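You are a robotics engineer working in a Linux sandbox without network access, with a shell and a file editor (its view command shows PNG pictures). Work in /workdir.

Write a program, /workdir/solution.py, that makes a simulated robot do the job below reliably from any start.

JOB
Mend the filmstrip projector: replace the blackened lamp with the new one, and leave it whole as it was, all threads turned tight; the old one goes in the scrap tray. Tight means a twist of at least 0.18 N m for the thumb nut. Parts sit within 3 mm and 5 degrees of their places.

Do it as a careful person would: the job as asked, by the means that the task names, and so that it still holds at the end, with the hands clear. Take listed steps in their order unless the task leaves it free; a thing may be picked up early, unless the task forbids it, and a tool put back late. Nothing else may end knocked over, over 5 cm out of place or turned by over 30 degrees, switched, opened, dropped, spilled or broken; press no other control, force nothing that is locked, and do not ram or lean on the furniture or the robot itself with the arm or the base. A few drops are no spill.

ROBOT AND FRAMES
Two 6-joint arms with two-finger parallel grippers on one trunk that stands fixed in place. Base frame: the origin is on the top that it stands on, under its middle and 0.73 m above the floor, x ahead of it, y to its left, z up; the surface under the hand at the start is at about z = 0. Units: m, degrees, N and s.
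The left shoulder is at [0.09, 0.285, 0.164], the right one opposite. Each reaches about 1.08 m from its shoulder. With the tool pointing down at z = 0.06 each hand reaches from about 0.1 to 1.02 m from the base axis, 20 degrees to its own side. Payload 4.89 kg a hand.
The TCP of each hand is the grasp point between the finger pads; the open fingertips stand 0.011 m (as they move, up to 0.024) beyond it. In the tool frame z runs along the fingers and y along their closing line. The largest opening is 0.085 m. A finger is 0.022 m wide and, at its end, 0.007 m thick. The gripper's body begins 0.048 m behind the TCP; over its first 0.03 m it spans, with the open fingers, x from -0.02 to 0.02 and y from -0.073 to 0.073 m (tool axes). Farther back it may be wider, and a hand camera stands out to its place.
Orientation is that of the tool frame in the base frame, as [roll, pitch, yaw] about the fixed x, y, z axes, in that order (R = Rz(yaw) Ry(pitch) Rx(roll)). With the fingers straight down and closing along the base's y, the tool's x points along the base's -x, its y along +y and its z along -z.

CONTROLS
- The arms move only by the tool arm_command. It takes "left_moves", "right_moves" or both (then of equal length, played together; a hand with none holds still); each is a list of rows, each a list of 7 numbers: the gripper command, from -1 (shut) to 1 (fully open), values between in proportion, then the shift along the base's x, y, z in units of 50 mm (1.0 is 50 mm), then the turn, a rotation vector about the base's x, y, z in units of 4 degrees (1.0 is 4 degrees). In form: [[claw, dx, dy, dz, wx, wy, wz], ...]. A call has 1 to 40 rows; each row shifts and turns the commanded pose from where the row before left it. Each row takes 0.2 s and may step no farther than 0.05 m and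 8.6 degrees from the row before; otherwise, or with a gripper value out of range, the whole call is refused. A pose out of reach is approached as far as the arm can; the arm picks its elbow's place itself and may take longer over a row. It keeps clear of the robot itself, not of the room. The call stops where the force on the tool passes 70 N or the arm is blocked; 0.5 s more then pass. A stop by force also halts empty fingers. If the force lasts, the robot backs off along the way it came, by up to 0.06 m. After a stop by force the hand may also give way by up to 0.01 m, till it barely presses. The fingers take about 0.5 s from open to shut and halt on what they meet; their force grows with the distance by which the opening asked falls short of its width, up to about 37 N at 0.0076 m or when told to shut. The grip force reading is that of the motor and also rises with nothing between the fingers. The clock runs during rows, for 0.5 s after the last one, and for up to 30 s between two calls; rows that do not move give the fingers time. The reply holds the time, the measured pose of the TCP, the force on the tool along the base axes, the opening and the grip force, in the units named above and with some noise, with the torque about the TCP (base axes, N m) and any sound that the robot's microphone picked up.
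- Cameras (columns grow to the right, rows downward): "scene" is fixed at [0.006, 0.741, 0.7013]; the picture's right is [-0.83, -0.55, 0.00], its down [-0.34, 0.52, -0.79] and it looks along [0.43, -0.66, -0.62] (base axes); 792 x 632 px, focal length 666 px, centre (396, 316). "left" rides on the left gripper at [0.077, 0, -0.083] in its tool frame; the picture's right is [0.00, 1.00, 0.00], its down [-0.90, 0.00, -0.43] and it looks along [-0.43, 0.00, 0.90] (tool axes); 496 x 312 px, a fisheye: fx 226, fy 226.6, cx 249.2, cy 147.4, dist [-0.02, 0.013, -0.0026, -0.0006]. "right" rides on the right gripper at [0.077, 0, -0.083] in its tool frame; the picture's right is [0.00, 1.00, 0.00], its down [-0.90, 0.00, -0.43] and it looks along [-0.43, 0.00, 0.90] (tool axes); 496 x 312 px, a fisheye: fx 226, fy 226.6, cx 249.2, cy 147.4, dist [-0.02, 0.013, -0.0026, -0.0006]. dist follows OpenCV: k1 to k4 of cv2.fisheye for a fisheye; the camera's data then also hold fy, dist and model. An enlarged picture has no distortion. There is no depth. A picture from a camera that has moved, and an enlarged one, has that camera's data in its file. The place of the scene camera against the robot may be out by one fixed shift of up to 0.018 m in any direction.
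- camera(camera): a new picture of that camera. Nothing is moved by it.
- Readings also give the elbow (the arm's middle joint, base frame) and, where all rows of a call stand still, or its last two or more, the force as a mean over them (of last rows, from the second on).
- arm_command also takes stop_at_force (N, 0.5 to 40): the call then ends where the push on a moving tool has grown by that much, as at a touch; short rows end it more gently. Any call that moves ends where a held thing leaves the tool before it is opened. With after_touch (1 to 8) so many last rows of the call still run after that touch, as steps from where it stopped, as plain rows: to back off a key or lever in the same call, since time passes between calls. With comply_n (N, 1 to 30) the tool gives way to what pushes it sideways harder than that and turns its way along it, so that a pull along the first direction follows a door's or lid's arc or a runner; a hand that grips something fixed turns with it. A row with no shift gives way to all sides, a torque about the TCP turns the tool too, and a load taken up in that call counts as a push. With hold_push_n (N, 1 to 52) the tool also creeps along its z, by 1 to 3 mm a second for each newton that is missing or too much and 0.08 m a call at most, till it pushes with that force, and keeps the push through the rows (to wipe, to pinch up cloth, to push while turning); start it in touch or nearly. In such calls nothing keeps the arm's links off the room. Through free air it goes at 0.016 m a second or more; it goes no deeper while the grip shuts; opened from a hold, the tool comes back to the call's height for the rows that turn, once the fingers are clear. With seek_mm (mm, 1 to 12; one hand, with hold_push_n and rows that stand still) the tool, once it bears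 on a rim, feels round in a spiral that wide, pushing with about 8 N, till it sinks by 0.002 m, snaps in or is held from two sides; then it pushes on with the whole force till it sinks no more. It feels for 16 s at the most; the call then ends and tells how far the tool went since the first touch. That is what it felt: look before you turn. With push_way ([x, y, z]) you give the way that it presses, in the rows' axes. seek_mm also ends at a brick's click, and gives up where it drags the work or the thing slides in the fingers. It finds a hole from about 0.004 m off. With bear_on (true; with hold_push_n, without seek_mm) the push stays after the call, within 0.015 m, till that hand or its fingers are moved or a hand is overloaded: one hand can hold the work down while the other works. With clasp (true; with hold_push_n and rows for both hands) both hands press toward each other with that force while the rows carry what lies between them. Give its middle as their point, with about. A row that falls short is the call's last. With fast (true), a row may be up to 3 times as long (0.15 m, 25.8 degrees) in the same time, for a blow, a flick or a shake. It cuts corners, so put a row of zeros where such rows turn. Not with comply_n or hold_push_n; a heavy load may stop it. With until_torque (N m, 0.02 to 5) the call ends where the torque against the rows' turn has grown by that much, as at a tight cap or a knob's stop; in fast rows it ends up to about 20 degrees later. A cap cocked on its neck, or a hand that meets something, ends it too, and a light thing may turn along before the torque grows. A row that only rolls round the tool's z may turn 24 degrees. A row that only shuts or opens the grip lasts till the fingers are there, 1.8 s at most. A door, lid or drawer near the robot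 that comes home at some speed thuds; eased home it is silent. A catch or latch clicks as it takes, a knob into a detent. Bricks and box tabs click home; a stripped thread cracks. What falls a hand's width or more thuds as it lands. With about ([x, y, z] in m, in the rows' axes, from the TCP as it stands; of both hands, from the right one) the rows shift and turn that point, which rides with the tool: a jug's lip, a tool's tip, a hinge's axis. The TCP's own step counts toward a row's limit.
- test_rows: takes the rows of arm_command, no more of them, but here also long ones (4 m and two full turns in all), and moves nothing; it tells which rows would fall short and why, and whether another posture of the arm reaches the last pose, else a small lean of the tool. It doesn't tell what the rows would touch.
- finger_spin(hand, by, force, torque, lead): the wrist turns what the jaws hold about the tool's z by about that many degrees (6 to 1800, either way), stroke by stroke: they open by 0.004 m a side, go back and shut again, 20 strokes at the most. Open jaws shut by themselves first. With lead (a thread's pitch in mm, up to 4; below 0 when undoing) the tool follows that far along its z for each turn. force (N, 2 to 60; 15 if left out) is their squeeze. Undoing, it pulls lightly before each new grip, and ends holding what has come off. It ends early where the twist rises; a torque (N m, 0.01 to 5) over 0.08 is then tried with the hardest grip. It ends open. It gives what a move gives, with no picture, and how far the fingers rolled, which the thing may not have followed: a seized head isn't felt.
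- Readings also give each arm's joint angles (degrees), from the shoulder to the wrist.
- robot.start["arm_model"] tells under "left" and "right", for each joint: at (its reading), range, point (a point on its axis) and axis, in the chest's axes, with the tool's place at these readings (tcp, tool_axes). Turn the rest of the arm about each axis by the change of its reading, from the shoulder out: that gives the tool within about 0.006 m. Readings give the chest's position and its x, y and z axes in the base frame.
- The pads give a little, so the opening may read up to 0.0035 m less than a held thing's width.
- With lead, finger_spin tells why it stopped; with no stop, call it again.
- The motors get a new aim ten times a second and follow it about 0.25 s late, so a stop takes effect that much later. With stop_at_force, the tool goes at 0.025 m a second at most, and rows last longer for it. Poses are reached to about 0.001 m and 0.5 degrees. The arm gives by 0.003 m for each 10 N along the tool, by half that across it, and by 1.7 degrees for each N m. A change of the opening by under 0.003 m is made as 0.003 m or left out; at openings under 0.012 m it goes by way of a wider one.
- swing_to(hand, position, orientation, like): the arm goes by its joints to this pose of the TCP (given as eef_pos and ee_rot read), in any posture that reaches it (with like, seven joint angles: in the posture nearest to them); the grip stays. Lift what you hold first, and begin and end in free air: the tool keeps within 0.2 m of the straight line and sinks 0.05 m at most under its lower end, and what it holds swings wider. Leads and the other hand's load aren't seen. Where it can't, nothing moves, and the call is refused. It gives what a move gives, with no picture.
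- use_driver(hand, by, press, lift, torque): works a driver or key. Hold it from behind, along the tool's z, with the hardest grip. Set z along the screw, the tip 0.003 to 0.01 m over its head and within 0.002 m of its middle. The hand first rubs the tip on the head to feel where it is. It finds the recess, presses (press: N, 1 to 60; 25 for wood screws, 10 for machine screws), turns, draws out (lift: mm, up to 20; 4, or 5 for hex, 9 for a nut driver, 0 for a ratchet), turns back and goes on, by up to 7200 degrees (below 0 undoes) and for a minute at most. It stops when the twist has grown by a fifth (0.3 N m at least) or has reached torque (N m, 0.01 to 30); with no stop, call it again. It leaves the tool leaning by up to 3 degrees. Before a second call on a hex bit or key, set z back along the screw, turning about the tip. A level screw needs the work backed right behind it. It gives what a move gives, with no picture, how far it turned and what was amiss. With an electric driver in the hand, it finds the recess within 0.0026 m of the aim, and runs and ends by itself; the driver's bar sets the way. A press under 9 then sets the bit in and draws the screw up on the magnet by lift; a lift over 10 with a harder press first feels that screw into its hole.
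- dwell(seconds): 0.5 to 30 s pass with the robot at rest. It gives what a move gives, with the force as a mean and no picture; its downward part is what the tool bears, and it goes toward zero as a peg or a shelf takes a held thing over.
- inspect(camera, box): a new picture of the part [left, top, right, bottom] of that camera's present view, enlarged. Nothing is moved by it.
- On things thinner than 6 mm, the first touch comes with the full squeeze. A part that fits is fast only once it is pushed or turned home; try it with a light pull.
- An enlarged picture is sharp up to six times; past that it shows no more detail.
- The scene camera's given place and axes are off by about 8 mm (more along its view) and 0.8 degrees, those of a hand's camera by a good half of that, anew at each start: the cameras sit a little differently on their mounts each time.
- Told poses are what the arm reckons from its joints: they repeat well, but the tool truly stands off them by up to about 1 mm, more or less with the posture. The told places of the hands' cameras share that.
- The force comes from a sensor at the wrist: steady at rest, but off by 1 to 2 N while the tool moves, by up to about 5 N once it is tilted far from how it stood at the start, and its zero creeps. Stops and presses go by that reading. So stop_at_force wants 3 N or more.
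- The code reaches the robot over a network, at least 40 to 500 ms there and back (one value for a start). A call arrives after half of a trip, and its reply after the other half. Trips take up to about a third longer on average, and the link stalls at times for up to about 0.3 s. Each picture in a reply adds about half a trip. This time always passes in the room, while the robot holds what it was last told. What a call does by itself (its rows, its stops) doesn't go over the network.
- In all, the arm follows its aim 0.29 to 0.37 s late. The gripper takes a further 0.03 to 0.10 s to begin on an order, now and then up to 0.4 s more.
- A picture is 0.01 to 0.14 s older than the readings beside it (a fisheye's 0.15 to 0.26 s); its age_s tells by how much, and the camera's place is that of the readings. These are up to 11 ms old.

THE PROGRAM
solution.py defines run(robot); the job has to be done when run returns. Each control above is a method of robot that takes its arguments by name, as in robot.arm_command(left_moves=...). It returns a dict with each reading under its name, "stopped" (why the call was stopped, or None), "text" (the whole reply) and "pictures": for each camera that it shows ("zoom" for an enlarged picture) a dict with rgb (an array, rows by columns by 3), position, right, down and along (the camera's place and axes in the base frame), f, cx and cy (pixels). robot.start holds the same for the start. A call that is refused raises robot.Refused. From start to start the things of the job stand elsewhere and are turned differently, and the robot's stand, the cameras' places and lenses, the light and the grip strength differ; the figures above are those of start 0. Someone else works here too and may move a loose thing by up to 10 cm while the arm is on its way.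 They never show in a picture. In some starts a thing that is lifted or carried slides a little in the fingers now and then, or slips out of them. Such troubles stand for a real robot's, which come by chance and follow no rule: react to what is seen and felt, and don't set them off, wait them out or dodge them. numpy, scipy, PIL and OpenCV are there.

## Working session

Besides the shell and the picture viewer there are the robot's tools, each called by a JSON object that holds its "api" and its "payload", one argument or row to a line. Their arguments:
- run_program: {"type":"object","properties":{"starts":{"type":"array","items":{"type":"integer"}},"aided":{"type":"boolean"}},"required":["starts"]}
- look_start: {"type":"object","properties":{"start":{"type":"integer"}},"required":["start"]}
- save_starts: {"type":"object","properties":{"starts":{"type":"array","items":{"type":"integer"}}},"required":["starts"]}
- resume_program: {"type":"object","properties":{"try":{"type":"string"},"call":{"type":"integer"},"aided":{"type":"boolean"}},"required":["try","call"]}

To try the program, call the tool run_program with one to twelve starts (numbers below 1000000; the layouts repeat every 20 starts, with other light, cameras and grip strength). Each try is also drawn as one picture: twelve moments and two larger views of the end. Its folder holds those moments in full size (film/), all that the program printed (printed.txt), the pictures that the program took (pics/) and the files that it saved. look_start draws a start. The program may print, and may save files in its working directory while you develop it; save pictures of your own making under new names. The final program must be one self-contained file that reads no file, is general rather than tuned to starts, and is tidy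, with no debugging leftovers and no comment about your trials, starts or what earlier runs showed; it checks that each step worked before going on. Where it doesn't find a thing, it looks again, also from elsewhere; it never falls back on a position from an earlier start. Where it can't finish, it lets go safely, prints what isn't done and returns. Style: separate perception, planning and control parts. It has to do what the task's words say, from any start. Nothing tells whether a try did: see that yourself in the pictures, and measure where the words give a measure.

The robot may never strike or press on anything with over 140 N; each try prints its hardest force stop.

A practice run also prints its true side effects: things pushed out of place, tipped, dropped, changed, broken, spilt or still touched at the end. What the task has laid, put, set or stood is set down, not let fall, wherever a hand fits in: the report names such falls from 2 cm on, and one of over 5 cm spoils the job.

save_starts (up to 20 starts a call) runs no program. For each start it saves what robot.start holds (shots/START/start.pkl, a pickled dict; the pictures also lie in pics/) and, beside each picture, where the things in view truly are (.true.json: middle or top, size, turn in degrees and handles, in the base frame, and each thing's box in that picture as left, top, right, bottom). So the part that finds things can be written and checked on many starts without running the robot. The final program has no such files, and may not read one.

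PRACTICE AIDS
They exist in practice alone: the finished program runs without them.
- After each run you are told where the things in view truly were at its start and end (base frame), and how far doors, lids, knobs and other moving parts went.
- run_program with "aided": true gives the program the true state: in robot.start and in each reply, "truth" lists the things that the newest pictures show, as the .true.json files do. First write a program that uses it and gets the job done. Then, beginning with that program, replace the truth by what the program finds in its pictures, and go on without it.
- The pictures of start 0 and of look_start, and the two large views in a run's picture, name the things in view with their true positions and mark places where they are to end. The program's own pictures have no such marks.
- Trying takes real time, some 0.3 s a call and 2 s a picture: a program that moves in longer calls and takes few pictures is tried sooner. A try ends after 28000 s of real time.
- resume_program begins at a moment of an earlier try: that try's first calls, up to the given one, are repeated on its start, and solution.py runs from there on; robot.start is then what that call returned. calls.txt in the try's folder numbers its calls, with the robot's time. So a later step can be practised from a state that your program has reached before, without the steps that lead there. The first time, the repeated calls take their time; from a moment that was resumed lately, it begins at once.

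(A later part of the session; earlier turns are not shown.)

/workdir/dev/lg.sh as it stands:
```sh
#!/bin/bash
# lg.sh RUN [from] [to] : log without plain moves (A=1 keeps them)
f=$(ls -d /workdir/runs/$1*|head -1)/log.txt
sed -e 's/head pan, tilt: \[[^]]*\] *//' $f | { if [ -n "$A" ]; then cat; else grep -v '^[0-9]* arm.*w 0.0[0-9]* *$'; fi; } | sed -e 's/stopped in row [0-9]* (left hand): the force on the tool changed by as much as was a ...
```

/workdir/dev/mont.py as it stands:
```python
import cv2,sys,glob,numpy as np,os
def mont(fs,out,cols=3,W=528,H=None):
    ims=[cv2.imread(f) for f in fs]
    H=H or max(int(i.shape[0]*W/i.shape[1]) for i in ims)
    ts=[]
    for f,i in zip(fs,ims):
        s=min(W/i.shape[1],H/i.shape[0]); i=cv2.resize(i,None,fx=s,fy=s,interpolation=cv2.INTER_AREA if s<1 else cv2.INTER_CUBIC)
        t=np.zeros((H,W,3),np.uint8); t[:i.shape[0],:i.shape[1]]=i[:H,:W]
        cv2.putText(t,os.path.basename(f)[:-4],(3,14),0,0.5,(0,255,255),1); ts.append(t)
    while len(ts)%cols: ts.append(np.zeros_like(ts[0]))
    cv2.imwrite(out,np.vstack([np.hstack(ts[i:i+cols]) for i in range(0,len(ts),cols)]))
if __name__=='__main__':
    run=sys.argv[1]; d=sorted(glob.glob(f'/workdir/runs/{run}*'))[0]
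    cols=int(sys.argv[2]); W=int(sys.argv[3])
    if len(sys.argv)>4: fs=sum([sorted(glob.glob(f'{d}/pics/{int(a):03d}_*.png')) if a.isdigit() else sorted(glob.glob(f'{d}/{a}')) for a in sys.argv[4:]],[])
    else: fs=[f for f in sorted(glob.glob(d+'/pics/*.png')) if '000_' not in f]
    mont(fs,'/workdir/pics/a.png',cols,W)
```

{"api": "run_program", "payload": {
  "starts": [2,3,5,6,7,8,10,14,15,16,17,18],
  "aided": true
}}

```text
start 2: the program ran to its end; ended at 1324 s after 482 calls; force stops 0; side effects: none; picture: runs/028_start2/film.png
truly, at the start (base frame, m): filmstrip projector middle [0.33, 0.065, 0.075], turned -90.0 degrees; lamp hood middle [0.33, 0.12, 0.082], turned -90.0 degrees; new lamp middle [0.292, -0.143, 0.023], turned 153.0 degrees; thumb nut middle [0.288, 0.12, 0.141], turned -90.0 degrees; thumb nut middle [0.372, 0.12, 0.141], turned -90.0 degrees; scrap tray top [0.44, -0.173, 0.004], turned -61.0 degrees; projector leaflet middle [0.576, 0.149, 0.133], turned -98.0 degrees; scrap tray middle [0.44, -0.173, 0.011], turned -61.0 degrees; lamp holder middle [0.294, -0.185, 0.011], turned -113.0 degrees
truly, at the end (base frame, m): filmstrip projector middle [0.329, 0.065, 0.075], turned -90.0 degrees; lamp hood middle [0.328, 0.121, 0.082], turned -90.0 degrees; thumb nut middle [0.287, 0.12, 0.141], turned 8.0 degrees; thumb nut middle [0.371, 0.121, 0.141], turned -112.0 degrees; blackened lamp middle [0.44, -0.173, 0.035], turned -90.0 degrees; scrap tray top [0.44, -0.173, 0.004], turned -61.0 degrees; projector leaflet middle [0.576, 0.149, 0.133], turned -98.0 degrees; scrap tray middle [0.44, -0.173, 0.011], turned -61.0 degrees; lamp holder middle [0.294, -0.185, 0.011], turned -113.0 degrees
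Trying to fit the hood: the hood could not be seen in place.
The lamp is replaced and the projector is whole again.

start 3: the program ran to its end; ended at 1104 s after 465 calls; force stops 0; side effects: none; picture: runs/028_start3/film.png
truly, at the start (base frame, m): filmstrip projector middle [0.33, 0.065, 0.075], turned -90.0 degrees; lamp hood middle [0.33, 0.12, 0.082], turned -90.0 degrees; new lamp middle [0.25, -0.127, 0.013], turned -33.0 degrees; thumb nut middle [0.288, 0.12, 0.141], turned -90.0 degrees; thumb nut middle [0.372, 0.12, 0.141], turned -90.0 degrees; scrap tray top [0.435, -0.162, 0.004], turned -91.0 degrees; projector leaflet middle [0.568, 0.138, 0.133], turned -82.0 degrees; scrap tray middle [0.435, -0.162, 0.011], turned -91.0 degrees; lamp holder middle [0.296, -0.216, 0.011], turned -87.0 degrees
truly, at the end (base frame, m): filmstrip projector middle [0.329, 0.065, 0.075], turned -90.0 degrees; lamp chimney middle [0.329, 0.12, 0.074], turned -89.0 degrees; brass clamp bar middle [0.121, 0.0, 0.009], turned -90.0 degrees; lamp hood middle [0.409, 0.416, 0.052], turned -90.0 degrees; new lamp middle [0.329, 0.12, 0.073], turned 15.0 degrees; thumb nut middle [0.216, 0.064, 0.007], turned -54.0 degrees; thumb nut middle [0.376, 0.208, 0.007], turned 174.0 degrees; blackened lamp middle [0.436, -0.163, 0.035], turned -90.0 degrees; scrap tray top [0.435, -0.162, 0.004], turned -91.0 degrees; projector leaflet middle [0.568, 0.138, 0.133], turned -82.0 degrees; scrap tray middle [0.435, -0.162, 0.011], turned -91.0 degrees; lamp holder middle [0.296, -0.216, 0.011], turned -87.0 degrees
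Trying to fit the clamp bar: the clamp bar could not be seen in place.
Trying to fit the clamp bar: the clamp bar could not be seen in place.
Trying to fit the clamp bar: the clamp bar could not be seen in place.
Trying to fit the clamp bar: the clamp bar could not be seen in place.
Trying to fit the clamp bar: the clamp bar could not be seen in place.
Not done: fit the clamp bar; fit the hood; screw the first nut tight; screw the second nut tight; check the work

start 5: the program ran to its end; ended at 1530 s after 628 calls; force stops 0; side effects: none; picture: runs/028_start5/film.png
truly, at the start (base frame, m): filmstrip projector middle [0.33, 0.065, 0.075], turned -90.0 degrees; lamp hood middle [0.33, 0.12, 0.082], turned -90.0 degrees; new lamp middle [0.252, -0.188, 0.023], turned 113.0 degrees; thumb nut middle [0.288, 0.12, 0.141], turned -90.0 degrees; thumb nut middle [0.372, 0.12, 0.141], turned -90.0 degrees; scrap tray top [0.392, -0.207, 0.004], turned -101.0 degrees; projector leaflet middle [0.559, 0.129, 0.133], turned -97.0 degrees; scrap tray middle [0.392, -0.207, 0.011], turned -101.0 degrees; lamp holder middle [0.27, -0.161, 0.011], turned -93.0 degrees
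truly, at the end (base frame, m): filmstrip projector middle [0.329, 0.065, 0.075], turned -90.0 degrees; lamp hood middle [0.328, 0.121, 0.082], turned -89.0 degrees; thumb nut middle [0.286, 0.12, 0.141], turned -75.0 degrees; thumb nut middle [0.37, 0.121, 0.141], turned -119.0 degrees; blackened lamp middle [0.393, -0.207, 0.035], turned -90.0 degrees; scrap tray top [0.392, -0.207, 0.004], turned -101.0 degrees; projector leaflet middle [0.559, 0.129, 0.133], turned -97.0 degrees; lamp holder middle [0.27, -0.161, 0.011], turned -93.0 degrees; scrap tray middle [0.392, -0.207, 0.011], turned -101.0 degrees
Trying to stand the new lamp up: the new lamp still lies on its side.
Trying to stand the new lamp up: the new lamp could not be seen in place.
The lamp is replaced and the projector is whole again.

start 6: the program ran to its end; ended at 968 s after 474 calls; force stops 0; side effects: none; picture: runs/028_start6/film.png
truly, at the start (base frame, m): filmstrip projector middle [0.33, 0.065, 0.075], turned -90.0 degrees; lamp hood middle [0.33, 0.12, 0.082], turned -90.0 degrees; new lamp middle [0.225, -0.22, 0.015], turned -124.0 degrees; thumb nut middle [0.288, 0.12, 0.141], turned -90.0 degrees; thumb nut middle [0.372, 0.12, 0.141], turned -90.0 degrees; scrap tray top [0.439, -0.163, 0.004], turned -77.0 degrees; projector leaflet middle [0.561, 0.155, 0.133], turned -85.0 degrees; scrap tray middle [0.439, -0.163, 0.011], turned -77.0 degrees; lamp holder middle [0.286, -0.206, 0.011], turned -101.0 degrees
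truly, at the end (base frame, m): filmstrip projector middle [0.33, 0.065, 0.075], turned -90.0 degrees; lamp chimney middle [0.329, 0.12, 0.074], turned -90.0 degrees; brass clamp bar middle [0.12, 0.0, 0.009], turned -89.0 degrees; lamp hood middle [0.36, 0.336, 0.052], turned -90.0 degrees; new lamp middle [0.329, 0.12, 0.073], turned -105.0 degrees; thumb nut middle [0.216, 0.064, 0.007], turned -60.0 degrees; thumb nut middle [0.376, 0.208, 0.007], turned 174.0 degrees; blackened lamp middle [0.439, -0.164, 0.035], turned -90.0 degrees; scrap tray top [0.439, -0.163, 0.004], turned -77.0 degrees; projector leaflet middle [0.561, 0.155, 0.133], turned -85.0 degrees; scrap tray middle [0.439, -0.163, 0.011], turned -77.0 degrees; lamp holder middle [0.286, -0.206, 0.011], turned -101.0 degrees
Trying to put the old lamp in the scrap tray: the lamp does not come out of its socket.
Trying to fit the clamp bar: the clamp bar could not be seen in place.
Trying to fit the clamp bar: the clamp bar could not be seen in place.
Trying to fit the clamp bar: the clamp bar could not be seen in place.
Trying to fit the clamp bar: the clamp bar could not be seen in place.
Trying to fit the clamp bar: the clamp bar could not be seen in place.
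Not done: fit the clamp bar; fit the hood; screw the first nut tight; screw the second nut tight; check the work

start 7: the program ran to its end; ended at 1387 s after 487 calls; force stops 0; side effects: none; picture: runs/028_start7/film.png
truly, at the start (base frame, m): filmstrip projector middle [0.33, 0.065, 0.075], turned -90.0 degrees; lamp hood middle [0.33, 0.12, 0.082], turned -90.0 degrees; new lamp middle [0.369, -0.212, 0.012], turned 145.0 degrees; thumb nut middle [0.288, 0.12, 0.141], turned -90.0 degrees; thumb nut middle [0.372, 0.12, 0.141], turned -90.0 degrees; scrap tray top [0.438, -0.202, 0.004], turned -115.0 degrees; projector leaflet middle [0.555, 0.16, 0.133], turned -91.0 degrees; scrap tray middle [0.438, -0.202, 0.011], turned -115.0 degrees
truly, at the end (base frame, m): filmstrip projector middle [0.329, 0.065, 0.075], turned -90.0 degrees; lamp hood middle [0.329, 0.121, 0.082], turned -90.0 degrees; thumb nut middle [0.287, 0.12, 0.141], turned 107.0 degrees; thumb nut middle [0.371, 0.121, 0.141], turned -125.0 degrees; blackened lamp middle [0.438, -0.203, 0.035], turned -90.0 degrees; scrap tray top [0.438, -0.202, 0.004], turned -115.0 degrees; projector leaflet middle [0.555, 0.16, 0.133], turned -91.0 degrees; scrap tray middle [0.438, -0.202, 0.011], turned -115.0 degrees; lamp holder middle [0.277, -0.194, 0.011], turned -110.0 degrees
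Trying to fit the hood: the hood could not be seen in place.
The lamp is replaced and the projector is whole again.

start 8: the program ran to its end; ended at 1316 s after 483 calls; force stops 0; side effects: none; picture: runs/028_start8/film.png
truly, at the start (base frame, m): filmstrip projector middle [0.33, 0.065, 0.075], turned -90.0 degrees; lamp hood middle [0.33, 0.12, 0.082], turned -90.0 degrees; new lamp middle [0.317, -0.152, 0.022], turned -144.0 degrees; thumb nut middle [0.288, 0.12, 0.141], turned -90.0 degrees; thumb nut middle [0.372, 0.12, 0.141], turned -90.0 degrees; scrap tray top [0.431, -0.226, 0.004], turned -90.0 degrees; projector leaflet middle [0.563, 0.108, 0.133], turned -91.0 degrees; scrap tray middle [0.431, -0.226, 0.011], turned -90.0 degrees
truly, at the end (base frame, m): filmstrip projector middle [0.329, 0.065, 0.075], turned -89.0 degrees; lamp hood middle [0.328, 0.121, 0.082], turned -89.0 degrees; thumb nut middle [0.286, 0.12, 0.141], turned 21.0 degrees; thumb nut middle [0.37, 0.121, 0.141], turned -124.0 degrees; blackened lamp middle [0.43, -0.226, 0.035], turned -90.0 degrees; scrap tray top [0.431, -0.226, 0.004], turned -90.0 degrees; projector leaflet middle [0.563, 0.108, 0.133], turned -91.0 degrees; lamp holder middle [0.281, -0.184, 0.011], turned -91.0 degrees; scrap tray middle [0.431, -0.226, 0.011], turned -90.0 degrees
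Trying to fit the chimney: the chimney could not be seen in place.
The lamp is replaced and the projector is whole again.

start 10: the program ran to its end; ended at 971 s after 439 calls; force stops 0; side effects: none; picture: runs/028_start10/film.png
truly, at the start (base frame, m): filmstrip projector middle [0.33, 0.065, 0.075], turned -90.0 degrees; lamp hood middle [0.33, 0.12, 0.082], turned -90.0 degrees; new lamp middle [0.282, -0.241, 0.012], turned -92.0 degrees; thumb nut middle [0.288, 0.12, 0.141], turned -90.0 degrees; thumb nut middle [0.372, 0.12, 0.141], turned -90.0 degrees; scrap tray top [0.409, -0.19, 0.004], turned -97.0 degrees; projector leaflet middle [0.56, 0.15, 0.133], turned -103.0 degrees; scrap tray middle [0.409, -0.19, 0.011], turned -97.0 degrees; lamp holder middle [0.266, -0.171, 0.011], turned -63.0 degrees
truly, at the end (base frame, m): filmstrip projector middle [0.329, 0.065, 0.075], turned -90.0 degrees; lamp chimney middle [0.329, 0.12, 0.074], turned -89.0 degrees; brass clamp bar middle [0.12, 0.0, 0.009], turned -89.0 degrees; lamp hood middle [0.392, 0.335, 0.052], turned -90.0 degrees; new lamp middle [0.329, 0.12, 0.073], turned -125.0 degrees; thumb nut middle [0.216, 0.064, 0.007], turned -58.0 degrees; thumb nut middle [0.376, 0.208, 0.007], turned -179.0 degrees; blackened lamp middle [0.409, -0.19, 0.035], turned -99.0 degrees; scrap tray top [0.409, -0.19, 0.004], turned -97.0 degrees; projector leaflet middle [0.56, 0.15, 0.133], turned -103.0 degrees; scrap tray middle [0.409, -0.19, 0.011], turned -97.0 degrees; lamp holder middle [0.266, -0.171, 0.011], turned -63.0 degrees
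Trying to fit the clamp bar: the clamp bar could not be seen in place.
Trying to fit the clamp bar: the clamp bar could not be seen in place.
Trying to fit the clamp bar: the clamp bar could not be seen in place.
Trying to fit the clamp bar: the clamp bar could not be seen in place.
Trying to fit the clamp bar: the clamp bar could not be seen in place.
Not done: fit the clamp bar; fit the hood; screw the first nut tight; screw the second nut tight; check the work

start 14: the program ran to its end; ended at 1004 s after 429 calls; force stops 0; side effects: none; picture: runs/028_start14/film.png
truly, at the start (base frame, m): filmstrip projector middle [0.33, 0.065, 0.075], turned -90.0 degrees; lamp hood middle [0.33, 0.12, 0.082], turned -90.0 degrees; new lamp middle [0.285, -0.278, 0.013], turned 104.0 degrees; thumb nut middle [0.288, 0.12, 0.141], turned -90.0 degrees; thumb nut middle [0.372, 0.12, 0.141], turned -90.0 degrees; scrap tray top [0.452, -0.198, 0.004], turned -84.0 degrees; projector leaflet middle [0.563, 0.175, 0.133], turned -84.0 degrees; scrap tray middle [0.452, -0.198, 0.011], turned -84.0 degrees; checked cloth middle [0.329, 0.577, 0.022], its own corners [[0.297, 0.488, 0.001], [0.413, 0.552, 0.001], [0.427, 0.58, 0.001], [0.192, 0.629, 0.001]], 28% lying open; lamp holder middle [0.296, -0.173, 0.011], turned -79.0 degrees
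truly, at the end (base frame, m): filmstrip projector middle [0.329, 0.065, 0.075], turned -90.0 degrees; lamp chimney middle [0.329, 0.12, 0.074], turned -89.0 degrees; brass clamp bar middle [0.12, 0.0, 0.009], turned -90.0 degrees; lamp hood middle [0.359, 0.336, 0.052], turned -90.0 degrees; new lamp middle [0.329, 0.12, 0.073], turned -56.0 degrees; thumb nut middle [0.216, 0.064, 0.007], turned -58.0 degrees; thumb nut middle [0.376, 0.209, 0.007], turned 175.0 degrees; blackened lamp middle [0.452, -0.198, 0.035], turned -90.0 degrees; scrap tray top [0.452, -0.198, 0.004], turned -84.0 degrees; projector leaflet middle [0.563, 0.175, 0.133], turned -84.0 degrees; lamp holder middle [0.296, -0.173, 0.011], turned -79.0 degrees; scrap tray middle [0.452, -0.198, 0.011], turned -84.0 degrees
Trying to fit the clamp bar: the clamp bar could not be seen in place.
Trying to fit the clamp bar: the clamp bar could not be seen in place.
Trying to fit the clamp bar: the clamp bar could not be seen in place.
Trying to fit the clamp bar: the clamp bar could not be seen in place.
Trying to fit the clamp bar: the clamp bar could not be seen in place.
Not done: fit the clamp bar; fit the hood; screw the first nut tight; screw the second nut tight; check the work

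start 15: the program ran to its end; ended at 1485 s after 459 calls; force stops 0; side effects: none; picture: runs/028_start15/film.png
truly, at the start (base frame, m): filmstrip projector middle [0.33, 0.065, 0.075], turned -90.0 degrees; lamp hood middle [0.33, 0.12, 0.082], turned -90.0 degrees; new lamp middle [0.318, -0.164, 0.012], turned 78.0 degrees; thumb nut middle [0.288, 0.12, 0.141], turned -90.0 degrees; thumb nut middle [0.372, 0.12, 0.141], turned -90.0 degrees; scrap tray top [0.418, -0.205, 0.004], turned -85.0 degrees; projector leaflet middle [0.559, 0.133, 0.133], turned -103.0 degrees; scrap tray middle [0.418, -0.205, 0.011], turned -85.0 degrees; lamp holder middle [0.285, -0.213, 0.011], turned -98.0 degrees
truly, at the end (base frame, m): filmstrip projector middle [0.329, 0.065, 0.075], turned -90.0 degrees; lamp hood middle [0.329, 0.12, 0.082], turned -90.0 degrees; thumb nut middle [0.287, 0.12, 0.141], turned -74.0 degrees; thumb nut middle [0.371, 0.121, 0.141], turned -103.0 degrees; blackened lamp middle [0.419, -0.205, 0.035], turned -90.0 degrees; scrap tray top [0.419, -0.205, 0.004], turned -86.0 degrees; projector leaflet middle [0.559, 0.133, 0.133], turned -103.0 degrees; scrap tray middle [0.419, -0.205, 0.011], turned -86.0 degrees; lamp holder middle [0.285, -0.213, 0.011], turned -98.0 degrees
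The lamp is replaced and the projector is whole again.

start 16: the program ran to its end; ended at 1312 s after 432 calls; force stops 0; side effects: none; picture: runs/028_start16/film.png
truly, at the start (base frame, m): filmstrip projector middle [0.33, 0.065, 0.075], turned -90.0 degrees; lamp hood middle [0.33, 0.12, 0.082], turned -90.0 degrees; new lamp middle [0.307, -0.231, 0.023], turned -149.0 degrees; thumb nut middle [0.288, 0.12, 0.141], turned -90.0 degrees; thumb nut middle [0.372, 0.12, 0.141], turned -90.0 degrees; scrap tray top [0.425, -0.191, 0.004], turned -118.0 degrees; projector leaflet middle [0.578, 0.172, 0.133], turned -83.0 degrees; scrap tray middle [0.425, -0.191, 0.011], turned -118.0 degrees; lamp holder middle [0.281, -0.217, 0.011], turned -57.0 degrees
truly, at the end (base frame, m): filmstrip projector middle [0.329, 0.065, 0.075], turned -90.0 degrees; lamp hood middle [0.328, 0.121, 0.082], turned -90.0 degrees; thumb nut middle [0.287, 0.12, 0.141], turned -84.0 degrees; thumb nut middle [0.371, 0.121, 0.141], turned -113.0 degrees; blackened lamp middle [0.425, -0.191, 0.035], turned -90.0 degrees; scrap tray top [0.425, -0.191, 0.004], turned -118.0 degrees; projector leaflet middle [0.578, 0.172, 0.133], turned -83.0 degrees; scrap tray middle [0.425, -0.191, 0.011], turned -118.0 degrees; lamp holder middle [0.281, -0.217, 0.011], turned -57.0 degrees
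The lamp is replaced and the projector is whole again.

start 17: the program ran to its end; ended at 1115 s after 461 calls; force stops 0; side effects: none; picture: runs/028_start17/film.png
truly, at the start (base frame, m): filmstrip projector middle [0.33, 0.065, 0.075], turned -90.0 degrees; lamp hood middle [0.33, 0.12, 0.082], turned -90.0 degrees; new lamp middle [0.27, -0.204, 0.023], turned -55.0 degrees; thumb nut middle [0.288, 0.12, 0.141], turned -90.0 degrees; thumb nut middle [0.372, 0.12, 0.141], turned -90.0 degrees; scrap tray top [0.421, -0.207, 0.004], turned -84.0 degrees; projector leaflet middle [0.59, 0.058, 0.133], turned -91.0 degrees; scrap tray middle [0.421, -0.207, 0.011], turned -84.0 degrees; lamp holder middle [0.295, -0.18, 0.011], turned -119.0 degrees
truly, at the end (base frame, m): filmstrip projector middle [0.33, 0.065, 0.075], turned -90.0 degrees; lamp chimney middle [0.33, 0.121, 0.074], turned -90.0 degrees; brass clamp bar middle [0.121, 0.0, 0.009], turned -90.0 degrees; lamp hood middle [0.393, 0.337, 0.052], turned -90.0 degrees; new lamp middle [0.33, 0.12, 0.073], turned -31.0 degrees; thumb nut middle [0.217, 0.064, 0.007], turned -59.0 degrees; thumb nut middle [0.376, 0.208, 0.007], turned 175.0 degrees; blackened lamp middle [0.421, -0.207, 0.035], turned -90.0 degrees; scrap tray top [0.421, -0.207, 0.004], turned -84.0 degrees; projector leaflet middle [0.59, 0.058, 0.133], turned -91.0 degrees; lamp holder middle [0.295, -0.18, 0.011], turned -119.0 degrees; scrap tray middle [0.421, -0.207, 0.011], turned -84.0 degrees
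Trying to fit the clamp bar: the clamp bar could not be seen in place.
Trying to fit the clamp bar: the clamp bar could not be seen in place.
Trying to fit the clamp bar: the clamp bar could not be seen in place.
Trying to fit the clamp bar: the clamp bar could not be seen in place.
Trying to fit the clamp bar: the clamp bar could not be seen in place.
Not done: fit the clamp bar; fit the hood; screw the first nut tight; screw the second nut tight; check the work

start 18: the program ran to its end; ended at 1011 s after 463 calls; force stops 0; side effects: pj nut0 on the floor; picture: runs/028_start18/film.png
truly, at the start (base frame, m): filmstrip projector middle [0.33, 0.065, 0.075], turned -90.0 degrees; lamp hood middle [0.33, 0.12, 0.082], turned -90.0 degrees; new lamp middle [0.299, -0.113, 0.013], turned 131.0 degrees; thumb nut middle [0.288, 0.12, 0.141], turned -90.0 degrees; thumb nut middle [0.372, 0.12, 0.141], turned -90.0 degrees; scrap tray top [0.449, -0.197, 0.004], turned -101.0 degrees; scrap tray middle [0.449, -0.197, 0.011], turned -101.0 degrees; projector leaflet middle [0.573, 0.112, 0.133], turned -88.0 degrees; lamp holder middle [0.281, -0.192, 0.011], turned -93.0 degrees; yellow shirt middle [0.317, -0.379, 0.024], its own corners (two of the hem, then the upper outer ends) [[0.221, -0.366, 0.005], [0.403, -0.291, 0.003], [0.36, -0.355, 0.008], [0.323, -0.434, 0.003]], the middle of its top edge [0.293, -0.313, 0.001], 20% lying open
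truly, at the end (base frame, m): filmstrip projector middle [0.33, 0.065, 0.075], turned -90.0 degrees; lamp chimney middle [0.33, 0.12, 0.074], turned -85.0 degrees; brass clamp bar middle [0.232, 0.09, 0.026], turned -85.0 degrees; lamp hood middle [0.408, 0.384, 0.052], turned -90.0 degrees; new lamp middle [0.216, -0.079, 0.031], turned 117.0 degrees; thumb nut middle [-0.173, -0.653, -0.716], turned 91.0 degrees; thumb nut middle [0.376, 0.208, 0.007], turned -3.0 degrees; blackened lamp middle [0.33, 0.12, 0.073], turned -90.0 degrees; scrap tray top [0.449, -0.197, 0.004], turned -101.0 degrees; projector leaflet middle [0.573, 0.112, 0.133], turned -88.0 degrees; lamp holder middle [0.281, -0.192, 0.011], turned -93.0 degrees; scrap tray middle [0.449, -0.197, 0.011], turned -101.0 degrees
Trying to take the clamp bar off: the part slipped out of the fingers.
Trying to take the clamp bar off: the first nut was not found.
Trying to take the clamp bar off: the first nut was not found.
Trying to take the chimney off: the first nut could not be seen in place.
Trying to take the chimney off: the first nut was not found.
Trying to take the chimney off: the first nut could not be seen in place.
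Trying to take the chimney off: the first nut was not found.
Trying to take the chimney off: the first nut was not found.
Not done: take the chimney off; put the old lamp in the scrap tray; fit the new lamp; fit the chimney; fit the clamp bar; fit the hood; screw the first nut tight; screw the second nut tight; check the work
```

```bash
cd /workdir; grep -n "== 13" runs/028_start10/log.txt; W=210 dev/lg.sh 028_start10 | awk '/== 8 /,/== 9 /' ; W=210 dev/lg.sh 028_start10 | awk '/== 13 /,0' | head -40
```

```text
254:== 13 fit the clamp bar after call 303 cpu 24
== 8 take the clamp bar off after call 166 cpu 13
   measure 171 first nut True sup 0.71 (216.1 63.1 0.1) yaw 29.9 tilt 0.2 moved [0.  0.4 0. ] ERR [ 0.2 -0.9  0.1] -58.0 tilt 0 0.1s
   measure 172 projector True sup 0.65 (329.0 119.6 0.1) yaw 0.4 tilt 0.2 moved [-0.1  0.2 -0.1] ERR [ 0.5 -0.2  0.2] -90.0 tilt 0 0.4s
   measure 173 clamp bar True sup 0.72 (329.7 120.0 111.6) yaw 0.5 tilt 0.2 moved [0.6 0.1 0. ] ERR [ 0.7 -0.  -0.4] -90.0 tilt 0 0.1s
175 arm 618.8 l [0.3299,0.1204,0.1425] [-179.6,0.1,-179.5] F [0.6,-0.2,0.1] w 0.034 f6
   load 178 clamp bar True sup 0.67 moved [-0.   0.  -0.3] [-0.  -0.3 -0.2] ERR [ 0.9  0.6 -0.6] -90.0 tilt 0 0.1s
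   load 183 clamp bar False sup 0.20 moved [-9.5 -0.6  0.2] [-0.   7.9  0. ] ERR [ 9.9 -0.6 -0.4] -89.0 tilt 1 0.2s
185 arm 633.5 l [0.121,-0.0004,0.0316] [-180.0,-0.4,-179.4] F [0.5,-0.5,-1.0] w 0.0139 f4 TOUCH
   measure 188 clamp bar False sup 0.35 (121.1 -0.6 -0.0) yaw 1.0 tilt 0.2 moved [ 0.5 -0.2 -0. ] ERR [ 1.1 -0.6 -1. ] -89.0 tilt 0 0.1s
   find clamp bar False [(192,0,0.69),(192,180,0.28),(192,107,0.16),(193,0,0.69),(193,107,0.15),(193,180,0.27)]  0.6s
   find clamp bar True [(194,0,0.71),(194,180,0.54),(194,107,0.33)] ('(120.0 8.3 8.6) yaw -89.1 tilt 107.0','ERR [ 0.2  0.6 -2.7] -89.0 tilt 0') 0.8s
== 9 take the chimney off after call 194 cpu 16
== 13 fit the clamp bar after call 303 cpu 24
   make_out 306 clamp bar True [(104,0.22),(0,0.47),(161,0.41),(102,0.21)] ('(121.5 -0.7 -0.8) yaw 0.8 tilt 0.5','ERR [ 1.6 -0.7 -1.8] -89.0 tilt 0') 0.2s
   make_out 309 clamp bar True [(4,0.55),(4,0.54),(109,0.2),(170,0.3)] ('(120.8 -0.8 0.4) yaw 1.1 tilt 4.1','ERR [ 0.9 -0.2 -0.6] -89.0 tilt 0') 0.2s
   measure 315 clamp bar False sup 0.30 (120.9 -0.8 0.4) yaw 0.6 tilt 4.1 moved [ 0.1  0.  -0. ] ERR [ 1.  -0.2 -0.6] -89.0 tilt 0 0.1s
!! FAIL Lost the clamp bar could not be seen in place ['install','take_upright','take','reach_for','locate']
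   measure 320 first nut True sup 0.80 (215.8 63.3 0.1) yaw 30.8 tilt 0.2 moved [-0.7  0.5 -0. ] ERR [-0.1 -0.7  0.1] -58.0 tilt 0 0.0s
   find clamp bar False [(324,0,0.69),(324,180,0.28),(324,107,0.2),(325,0,0.69),(325,107,0.22),(325,180,0.52)]  0.5s
   find clamp bar False [(326,0,0.68),(326,107,0.22),(326,180,0.54),(327,107,0.23),(327,0,0.7),(327,180,0.54),(328,180,0.17),(328,107,0.21),(328,0,0.2),(329,107,0.2),(329,180,0.18),(329,0,0.18)]  1.3s
   find clamp bar True [(333,0,0.71),(333,180,0.61),(333,107,0.3)] ('(118.4 -1.4 -2.3) yaw 1.0 tilt 0.0','ERR [-1.6 -1.4 -3.3] -89.0 tilt 0') 0.3s
   make_out 336 clamp bar True [(0,0.42),(3,0.31),(102,0.22),(162,0.35)] ('(122.1 -0.7 -1.8) yaw 0.7 tilt 0.3','ERR [ 2.1 -0.7 -2.8] -89.0 tilt 0') 0.2s
   make_out 339 clamp bar True [(4,0.52),(4,0.51),(102,0.16),(171,0.3)] ('(120.7 -0.9 0.7) yaw 1.0 tilt 4.1','ERR [ 0.8 -0.3 -0.3] -89.0 tilt 0') 0.2s
   measure 345 clamp bar False sup 0.29 (120.8 -0.8 0.7) yaw 0.6 tilt 4.1 moved [ 0.1  0.1 -0. ] ERR [ 0.9 -0.2 -0.3] -89.0 tilt 0 0.1s
!! FAIL Lost the clamp bar could not be seen in place ['install','take_upright','take','reach_for','locate']
   measure 350 first nut True sup 0.80 (216.1 63.4 0.1) yaw 31.8 tilt 0.2 moved [0.2 0.  0. ] ERR [ 0.1 -0.6  0.1] -58.0 tilt 0 0.0s
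   find clamp bar False [(354,107,0.22),(354,0,0.46),(354,180,0.52),(355,0,0.45),(355,107,0.13),(355,180,0.28)]  0.6s
   find clamp bar False [(356,0,0.68),(356,107,0.24),(356,180,0.54),(357,107,0.21),(357,0,0.69),(357,180,0.38),(358,107,0.24),(358,180,0.19),(358,0,0.15),(359,107,0.19),(359,180,0.18),(359,0,0.17)]  1.3s
   find clamp bar True [(363,0,0.75),(363,180,0.63),(363,107,0.21)] ('(118.6 -1.4 -2.1) yaw 1.0 tilt 0.1','ERR [-1.4 -1.4 -3.1] -89.0 tilt 0') 0.3s
   make_out 366 clamp bar True [(0,0.44),(3,0.35),(102,0.21),(162,0.38)] ('(121.9 -1.0 -1.6) yaw 1.0 tilt 0.4','ERR [ 2.  -0.9 -2.6] -89.0 tilt 0') 0.2s
   make_out 369 clamp bar True [(4,0.5),(4,0.5),(111,0.2),(172,0.31)] ('(120.9 -0.9 0.8) yaw 1.1 tilt 4.3','ERR [ 1.  -0.3 -0.2] -89.0 tilt 0') 0.2s
   measure 375 clamp bar False sup 0.31 (120.8 -0.6 0.8) yaw 0.3 tilt 4.3 moved [-0.1  0.3 -0. ] ERR [ 0.9 -0.1 -0.2] -89.0 tilt 0 0.1s
!! FAIL Lost the clamp bar could not be seen in place ['install','take_upright','take','reach_for','locate']
   measure 380 first nut True sup 0.79 (216.0 63.7 0.1) yaw 33.4 tilt 0.2 moved [-0.   0.3  0. ] ERR [ 0.  -0.3  0.1] -58.0 tilt 0 0.0s
   find clamp bar False [(384,107,0.2),(384,0,0.47),(384,180,0.31),(385,0,0.43),(385,107,0.14),(385,180,0.27)]  0.6s
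   find clamp bar False [(386,0,0.43),(386,107,0.14),(386,180,0.28),(387,0,0.68),(387,180,0.29),(387,107,0.14),(388,107,0.22),(388,180,0.18),(388,0,0.13),(389,107,0.18),(389,180,0.2),(389,0,0.15)]  1.3s
   find clamp bar True [(393,0,0.72),(393,180,0.64),(393,107,0.3)] ('(118.2 -1.8 -2.4) yaw 0.9 tilt 0.0','ERR [-1.8 -1.8 -3.4] -89.0 tilt 0') 0.3s
   make_out 396 clamp bar True [(0,0.42),(3,0.37),(102,0.21),(168,0.42)] ('(121.8 -0.7 -1.2) yaw 0.9 tilt 0.2','ERR [ 1.9 -0.7 -2.2] -89.0 tilt 0') 0.2s
   make_out 399 clamp bar True [(4,0.51),(4,0.51),(111,0.2),(172,0.31)] ('(120.9 -0.8 0.8) yaw 1.1 tilt 4.3','ERR [ 1.  -0.2 -0.2] -89.0 tilt 0') 0.2s
   measure 405 clamp bar False sup 0.30 (120.9 -1.1 0.7) yaw 1.1 tilt 4.3 moved [-0.  -0.3 -0. ] ERR [ 1.  -0.5 -0.3] -89.0 tilt 0 0.1s
!! FAIL Lost the clamp bar could not be seen in place ['install','take_upright','take','reach_for','locate']
   measure 410 first nut True sup 0.77 (216.0 63.4 0.1) yaw 34.7 tilt 0.2 moved [-0.  -0.3  0. ] ERR [-0.  -0.6  0.1] -58.0 tilt 0 0.0s
   find clamp bar False [(414,0,0.7),(414,180,0.54),(414,107,0.2),(415,0,0.44),(415,180,0.28),(415,107,0.14)]  0.6s
   find clamp bar False [(416,107,0.22),(416,0,0.7),(416,180,0.53),(417,0,0.7),(417,107,0.13),(417,180,0.26),(418,107,0.21),(418,180,0.18),(418,0,0.15),(419,180,0.24),(419,107,0.22),(419,0,0.17)]  1.3s
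   find clamp bar True [(423,180,0.64),(423,0,0.72),(423,107,0.3)] ('(119.4 -1.8 -0.4) yaw 0.8 tilt 0.1','ERR [-0.6 -1.8 -1.4] -89.0 tilt 0') 0.3s
   make_out 426 clamp bar True [(0,0.46),(0,0.45),(104,0.21),(173,0.43)] ('(122.4 -0.8 -2.0) yaw 1.1 tilt 0.2','ERR [ 2.4 -0.8 -3. ] -89.0 tilt 0') 0.2s
   make_out 429 clamp bar True [(4,0.52),(4,0.52),(107,0.18),(171,0.32)] ('(121.0 -0.8 0.4) yaw 1.1 tilt 4.1','ERR [ 1.1 -0.3 -0.6] -89.0 tilt 0') 0.2s
   measure 435 clamp bar False sup 0.30 (121.4 -0.9 0.4) yaw 0.7 tilt 4.1 moved [ 0.4 -0.  -0. ] ERR [ 1.5 -0.3 -0.6] -89.0 tilt 0 0.1s
!! FAIL Lost the clamp bar could not be seen in place ['install','take_upright','take','reach_for','locate']
```

```bash
cd /workdir && A=1 W=230 dev/lg.sh 028_start18 | awk '/== 8 /,/== 10 /' | head -70
```

```text
== 8 take the clamp bar off after call 206 cpu 16
208 arm 713.1 l [0.4086,0.3844,0.1586] [179.9,-0.3,-179.9] F [-0.8,0.5,0.4] w 0.034 
209 arm 717.1 l [0.3303,0.1191,0.1979] [-180.0,0.1,-179.9] F [-0.1,-0.7,1.0] w 0.034 
   measure 211 projector True sup 0.67 (329.7 120.2 -0.1) yaw 0.2 tilt 0.1 moved [-0.   0.   0.1] ERR [-0.1  0.1 -0.1] -90.0 tilt 0 0.5s
   measure 212 clamp bar True sup 0.71 (330.2 120.2 111.4) yaw 0.2 tilt 0.1 moved [0.6 0.1 0. ] ERR [ 0.2  0.2 -0.6] -90.0 tilt 0 0.1s
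213 arm 721.5 l [0.3294,0.1202,0.1774] [-180.0,0.1,-179.9] F [0.1,-0.6,1.3] w 0.034 
214 arm 724.3 l [0.3306,0.1203,0.1422] [179.9,0.1,-179.9] F [-0.1,0.2,1.8] w 0.034 f6
215 arm 725.9 l [0.3307,0.1203,0.1423] [179.6,-0.1,-179.8] F [-0.2,0.3,1.5] w 0.0139 
216 arm 728.5 l [0.3304,0.1203,0.1891] [179.6,-0.2,-179.8] F [0.1,-0.5,0.0] w 0.0139 
   load 217 clamp bar True sup 0.66 moved [ 0.1 -0.1 -0.4] [-0.  -0.4 -0.1] ERR [ 0.6 -0.5 -0.6] -90.0 tilt 0 0.1s
219 arm 731.6 l [0.2271,0.061,0.2093] [179.8,-0.2,-179.8] F [0.4,0.6,1.3] w 0.0  stopped in row 6 (left hand): the held thing left the tool; 
!! FAIL Dropped the part slipped out of the fingers ['remove','park','put_down','travel','follow','command']
220 arm 733.2 l [0.2271,0.061,0.2092] [179.9,-0.2,-179.8] F [0.3,-0.2,0.9] w 0.03  heard: thud
221 arm 735.8 l [0.2266,0.0614,0.2646] [179.9,-0.2,-179.8] F [-0.2,-0.2,1.6] w 0.03 
223 arm 739.9 l [0.3706,-0.0004,0.3594] [-179.9,-19.9,180.0] F [1.3,-0.2,1.1] w 0.03 
   measure 225 first nut False sup 0.07 (213.5 64.5 -0.0) yaw 29.2 tilt 0.3 moved [-2.7  0.8  0. ] ERR [-162.4 -143.5   -0. ] -3.0 tilt 0 0.0s
227 arm 744.8 l [0.2263,0.061,0.3006] [179.8,-15.2,-179.8] F [0.7,-0.8,2.2] w 0.03 
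   find clamp bar True [(229,0,0.38),(229,107,0.15),(229,180,0.49),(229,107,0.19),(229,0,0.37),(229,180,0.49)] ('(230.5 90.3 40.8) yaw 102.3 tilt 180.0','ERR [-1.5  0.3  6.8] -85.0 tilt 21') 0.6s
231 arm 749.0 l [0.2165,0.0633,0.3001] [-179.7,-14.9,179.6] F [1.4,0.1,1.4] w 0.03 
   find first nut False []  0.0s
   find first nut False [(233,90,0.26),(233,0,0.22),(233,180,0.18),(234,90,0.07),(234,0,0.17),(234,180,0.17),(235,90,0.11),(235,180,0.1),(235,0,0.11),(236,90,0.12),(236,0,0.2),(236,180,0.14)]  0.8s
238 arm 756.5 l [0.3701,0.0005,0.3593] [179.6,-19.9,-179.9] F [1.0,0.7,1.4] w 0.03 
   find first nut False [(240,90,0.0),(240,180,0.0),(240,0,0.0),(240,90,0.33),(240,0,0.15),(240,180,0.16),(241,90,0.13),(241,0,0.12),(241,180,0.08),(242,180,0.08),(242,0,0.12),(242,90,0.24),(242,180,0.07),(242,0,0.1),(242,90,0.28)
   find first nut False [(243,90,0.0),(243,0,0.0),(243,180,0.0),(243,0,0.13),(243,90,0.13),(243,180,0.14),(244,0,0.13),(244,180,0.1),(244,90,0.07),(245,90,0.31),(245,0,0.14),(245,180,0.12),(246,90,0.2),(246,0,0.16),(246,180,0.14)]
248 arm 767.3 l [0.3696,-0.1798,0.3604] [-179.9,-19.9,179.9] F [1.6,0.8,0.7] w 0.03 
   find first nut False [(250,90,0.16),(250,0,0.16),(250,180,0.12),(251,90,0.1),(251,0,0.16),(251,180,0.13),(252,90,0.18),(252,0,0.16),(252,180,0.11)]  0.9s
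   find first nut False [(253,90,0.15),(253,0,0.11),(253,180,0.09),(254,90,0.16),(254,180,0.13),(254,0,0.15),(255,90,0.15),(255,0,0.19),(255,180,0.14),(256,90,0.27),(256,180,0.11),(256,0,0.15)]  0.8s
258 arm 778.9 l [0.37,0.2202,0.3599] [-179.9,-20.3,-180.0] F [1.7,-0.1,1.4] w 0.03 
   find first nut False []  0.0s
   find first nut False [(260,90,0.26),(260,0,0.16),(260,180,0.15),(261,90,0.09),(261,180,0.14),(261,0,0.16),(262,90,0.21),(262,0,0.17),(262,180,0.16),(263,90,0.19),(263,0,0.23),(263,180,0.2)]  0.8s
!! FAIL Failure the first nut was not found ['recover','search']
264 arm 784.4 l [0.37,0.2201,0.3599] [-179.9,-20.3,-180.0] F [1.2,0.0,1.3] w 0.0419 
266 arm 788.2 l [0.3694,0.0005,0.3597] [179.7,-19.8,-179.6] F [0.7,-0.4,0.6] w 0.0419 
269 arm 792.5 l [0.2171,0.0631,0.3002] [180.0,-15.0,179.9] F [1.0,0.6,1.7] w 0.0419 
   find first nut False []  0.0s
   find first nut False [(271,90,0.11),(271,0,0.2),(271,180,0.15),(272,90,0.13),(272,180,0.09),(272,0,0.1),(273,90,0.07),(273,0,0.17),(273,180,0.18),(274,90,0.16),(274,0,0.11),(274,180,0.09)]  0.9s
276 arm 800.0 l [0.3699,0.0001,0.3597] [-179.9,-19.9,179.9] F [1.0,0.9,1.6] w 0.0419 
   find first nut False [(278,90,0.0),(278,0,0.0),(278,180,0.0),(278,90,0.17),(278,180,0.12),(278,0,0.15),(279,90,0.11),(279,0,0.12),(279,180,0.06),(280,180,0.08),(280,0,0.11),(280,90,0.3),(280,180,0.11),(280,0,0.1)]  1.0s
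   find first nut False [(281,90,0.0),(281,0,0.0),(281,180,0.0),(281,90,0.36),(281,180,0.11),(281,0,0.16),(282,90,0.26),(282,0,0.13),(282,180,0.11),(283,90,0.17),(283,0,0.17),(283,180,0.12),(284,90,0.12),(284,0,0.15),(284,180,0.14
286 arm 810.5 l [0.3703,-0.18,0.3606] [-179.9,-19.9,179.9] F [2.0,-0.6,0.9] w 0.0419 
   find first nut False [(288,90,0.18),(288,0,0.17),(288,180,0.11),(289,90,0.08),(289,0,0.15),(289,180,0.13),(290,90,0.16),(290,0,0.16),(290,180,0.11),(291,90,0.17),(291,0,0.16),(291,180,0.12)]  1.0s
   find first nut False [(292,90,0.14),(292,0,0.11),(292,180,0.08),(293,90,0.16),(293,180,0.13),(293,0,0.2),(294,90,0.28),(294,180,0.1),(294,0,0.14),(295,90,0.14),(295,0,0.11),(295,180,0.11)]  0.9s
297 arm 822.9 l [0.3703,0.2207,0.3598] [179.9,-20.3,180.0] F [2.5,0.8,1.3] w 0.0419 
   find first nut False []  0.0s
   find first nut False [(299,90,0.23),(299,0,0.19),(299,180,0.16),(300,90,0.14),(300,180,0.12),(300,0,0.16),(301,90,0.36),(301,0,0.18),(301,180,0.12),(302,90,0.22),(302,0,0.18),(302,180,0.15)]  0.9s
!! FAIL Failure the first nut was not found ['recover','search']
303 arm 828.4 l [0.3703,0.2206,0.3598] [179.9,-20.3,180.0] F [2.1,0.5,1.0] w 0.0541 
305 arm 832.3 l [0.3702,0.0004,0.3598] [180.0,-19.9,179.9] F [0.8,0.3,2.2] w 0.0541 
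308 arm 836.5 l [0.2154,0.0631,0.3002] [180.0,-15.2,-180.0] F [0.2,0.1,1.4] w 0.0541 
   find first nut False []  0.0s
   find first nut False [(310,180,0.09),(310,90,0.17),(310,0,0.11),(311,90,0.14),(311,0,0.18),(311,180,0.15),(312,90,0.08),(312,0,0.16),(312,180,0.19),(313,90,0.12),(313,0,0.1),(313,180,0.09)]  0.9s
315 arm 844.0 l [0.3709,0.0004,0.3599] [-179.9,-19.8,180.0] F [1.2,0.1,1.6] w 0.0541 
   find first nut True [(317,90,0.0),(317,0,0.0),(317,180,0.0),(317,90,0.37),(317,0,0.11),(317,180,0.12)] ('(318.1 9.7 104.3) yaw 0.3 tilt 90.0','ERR [ -50.9 -198.2   97.3] -3.0 tilt 0') 0.4s
== 9 take the chimney off after call 317 cpu 31
319 arm 847.7 l [0.3709,0.0004,0.36] [-179.9,-19.8,180.0] F [1.2,0.1,1.3] w 0.062 
320 arm 850.3 l [0.3291,0.1195,0.36] [-179.9,0.0,-179.5] F [0.3,-0.4,1.7] w 0.062 
   measure 322 first nut False sup 0.21 (323.6 14.6 104.3) yaw 3.8 tilt 90.0 moved [ 5.5  4.9 -0. ] ERR [ -45.4 -192.9   97.3] -3.0 tilt 0 0.0s
!! FAIL Lost the first nut could not be seen in place ['remove','take','reach_for','travel']
323 arm 853.2 l [0.3291,0.1194,0.3599] [-179.9,0.0,-179.5] F [0.7,-0.4,2.0] w 0.0739 
325 arm 856.4 l [0.3702,0.0,0.3601] [179.9,-20.0,179.8] F [0.5,0.8,1.6] w 0.0739 
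328 arm 860.1 l [0.3248,0.0098,0.3001] [-180.0,-14.8,179.9] F [0.8,-0.2,1.1] w 0.0739 
   find first nut False [(330,90,0.0),(330,0,0.0),(330,180,0.0),(330,0,0.17),(330,180,0.12),(330,90,0.08),(331,90,0.09),(331,180,0.13),(331,0,0.18),(332,90,0.32),(332,180,0.12),(332,0,0.14),(332,90,0.06),(332,180,0.07),(332,0,0.12
   find first nut False [(333,90,0.0),(333,180,0.0),(333,0,0.0),(333,90,0.2),(333,0,0.17),(333,180,0.11),(334,90,0.23),(334,0,0.19),(334,180,0.14),(335,90,0.16),(335,180,0.1),(335,0,0.11),(336,90,0.16),(336,0,0.15),(336,180,0.13)]
338 arm 870.0 l [0.3708,0.0003,0.3594] [-179.8,-20.2,-180.0] F [0.5,0.7,1.0] w 0.0739 
   find first nut False []  0.0s
   find first nut False [(340,90,0.23),(340,0,0.16),(340,180,0.11),(341,90,0.18),(341,0,0.19),(341,180,0.13),(342,90,0.26),(342,0,0.19),(342,180,0.15),(343,90,0.16),(343,180,0.13),(343,0,0.13)]  0.9s
345 arm 877.5 l [0.3693,-0.1806,0.3606] [179.8,-20.0,-180.0] F [1.4,0.1,1.1] w 0.0739 
   find first nut False [(347,90,0.17),(347,0,0.16),(347,180,0.12),(348,90,0.13),(348,0,0.16),(348,180,0.16)]  0.7s
   find first nut False [(349,90,0.16),(349,0,0.12),(349,180,0.08),(350,90,0.16),(350,180,0.12),(350,0,0.16),(351,90,0.27),(351,180,0.12),(351,0,0.15),(352,90,0.15),(352,0,0.18),(352,180,0.13)]  0.9s
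354 arm 888.3 l [0.3692,0.2197,0.36] [179.8,-20.1,-180.0] F [1.4,0.5,0.5] w 0.0739 
```

```bash
cd /workdir && ls runs/028_start10/o{178,183,188,192,194,306,309,315}* && python dev/mont.py 028_start10 4 400 'o178*' 'o183*' 'o188*' 'o192*' 'o194*' 'o306*' 'o309*' 'o315*'
```

```text
runs/028_start10/o178_load.jpg
runs/028_start10/o183_load.jpg
runs/028_start10/o188_clampbar.jpg
runs/028_start10/o192_findclampbar.jpg
runs/028_start10/o194_findclampbar.jpg
runs/028_start10/o306_make_outclampbar.jpg
runs/028_start10/o309_make_outclampbar.jpg
runs/028_start10/o315_clampbar.jpg
```

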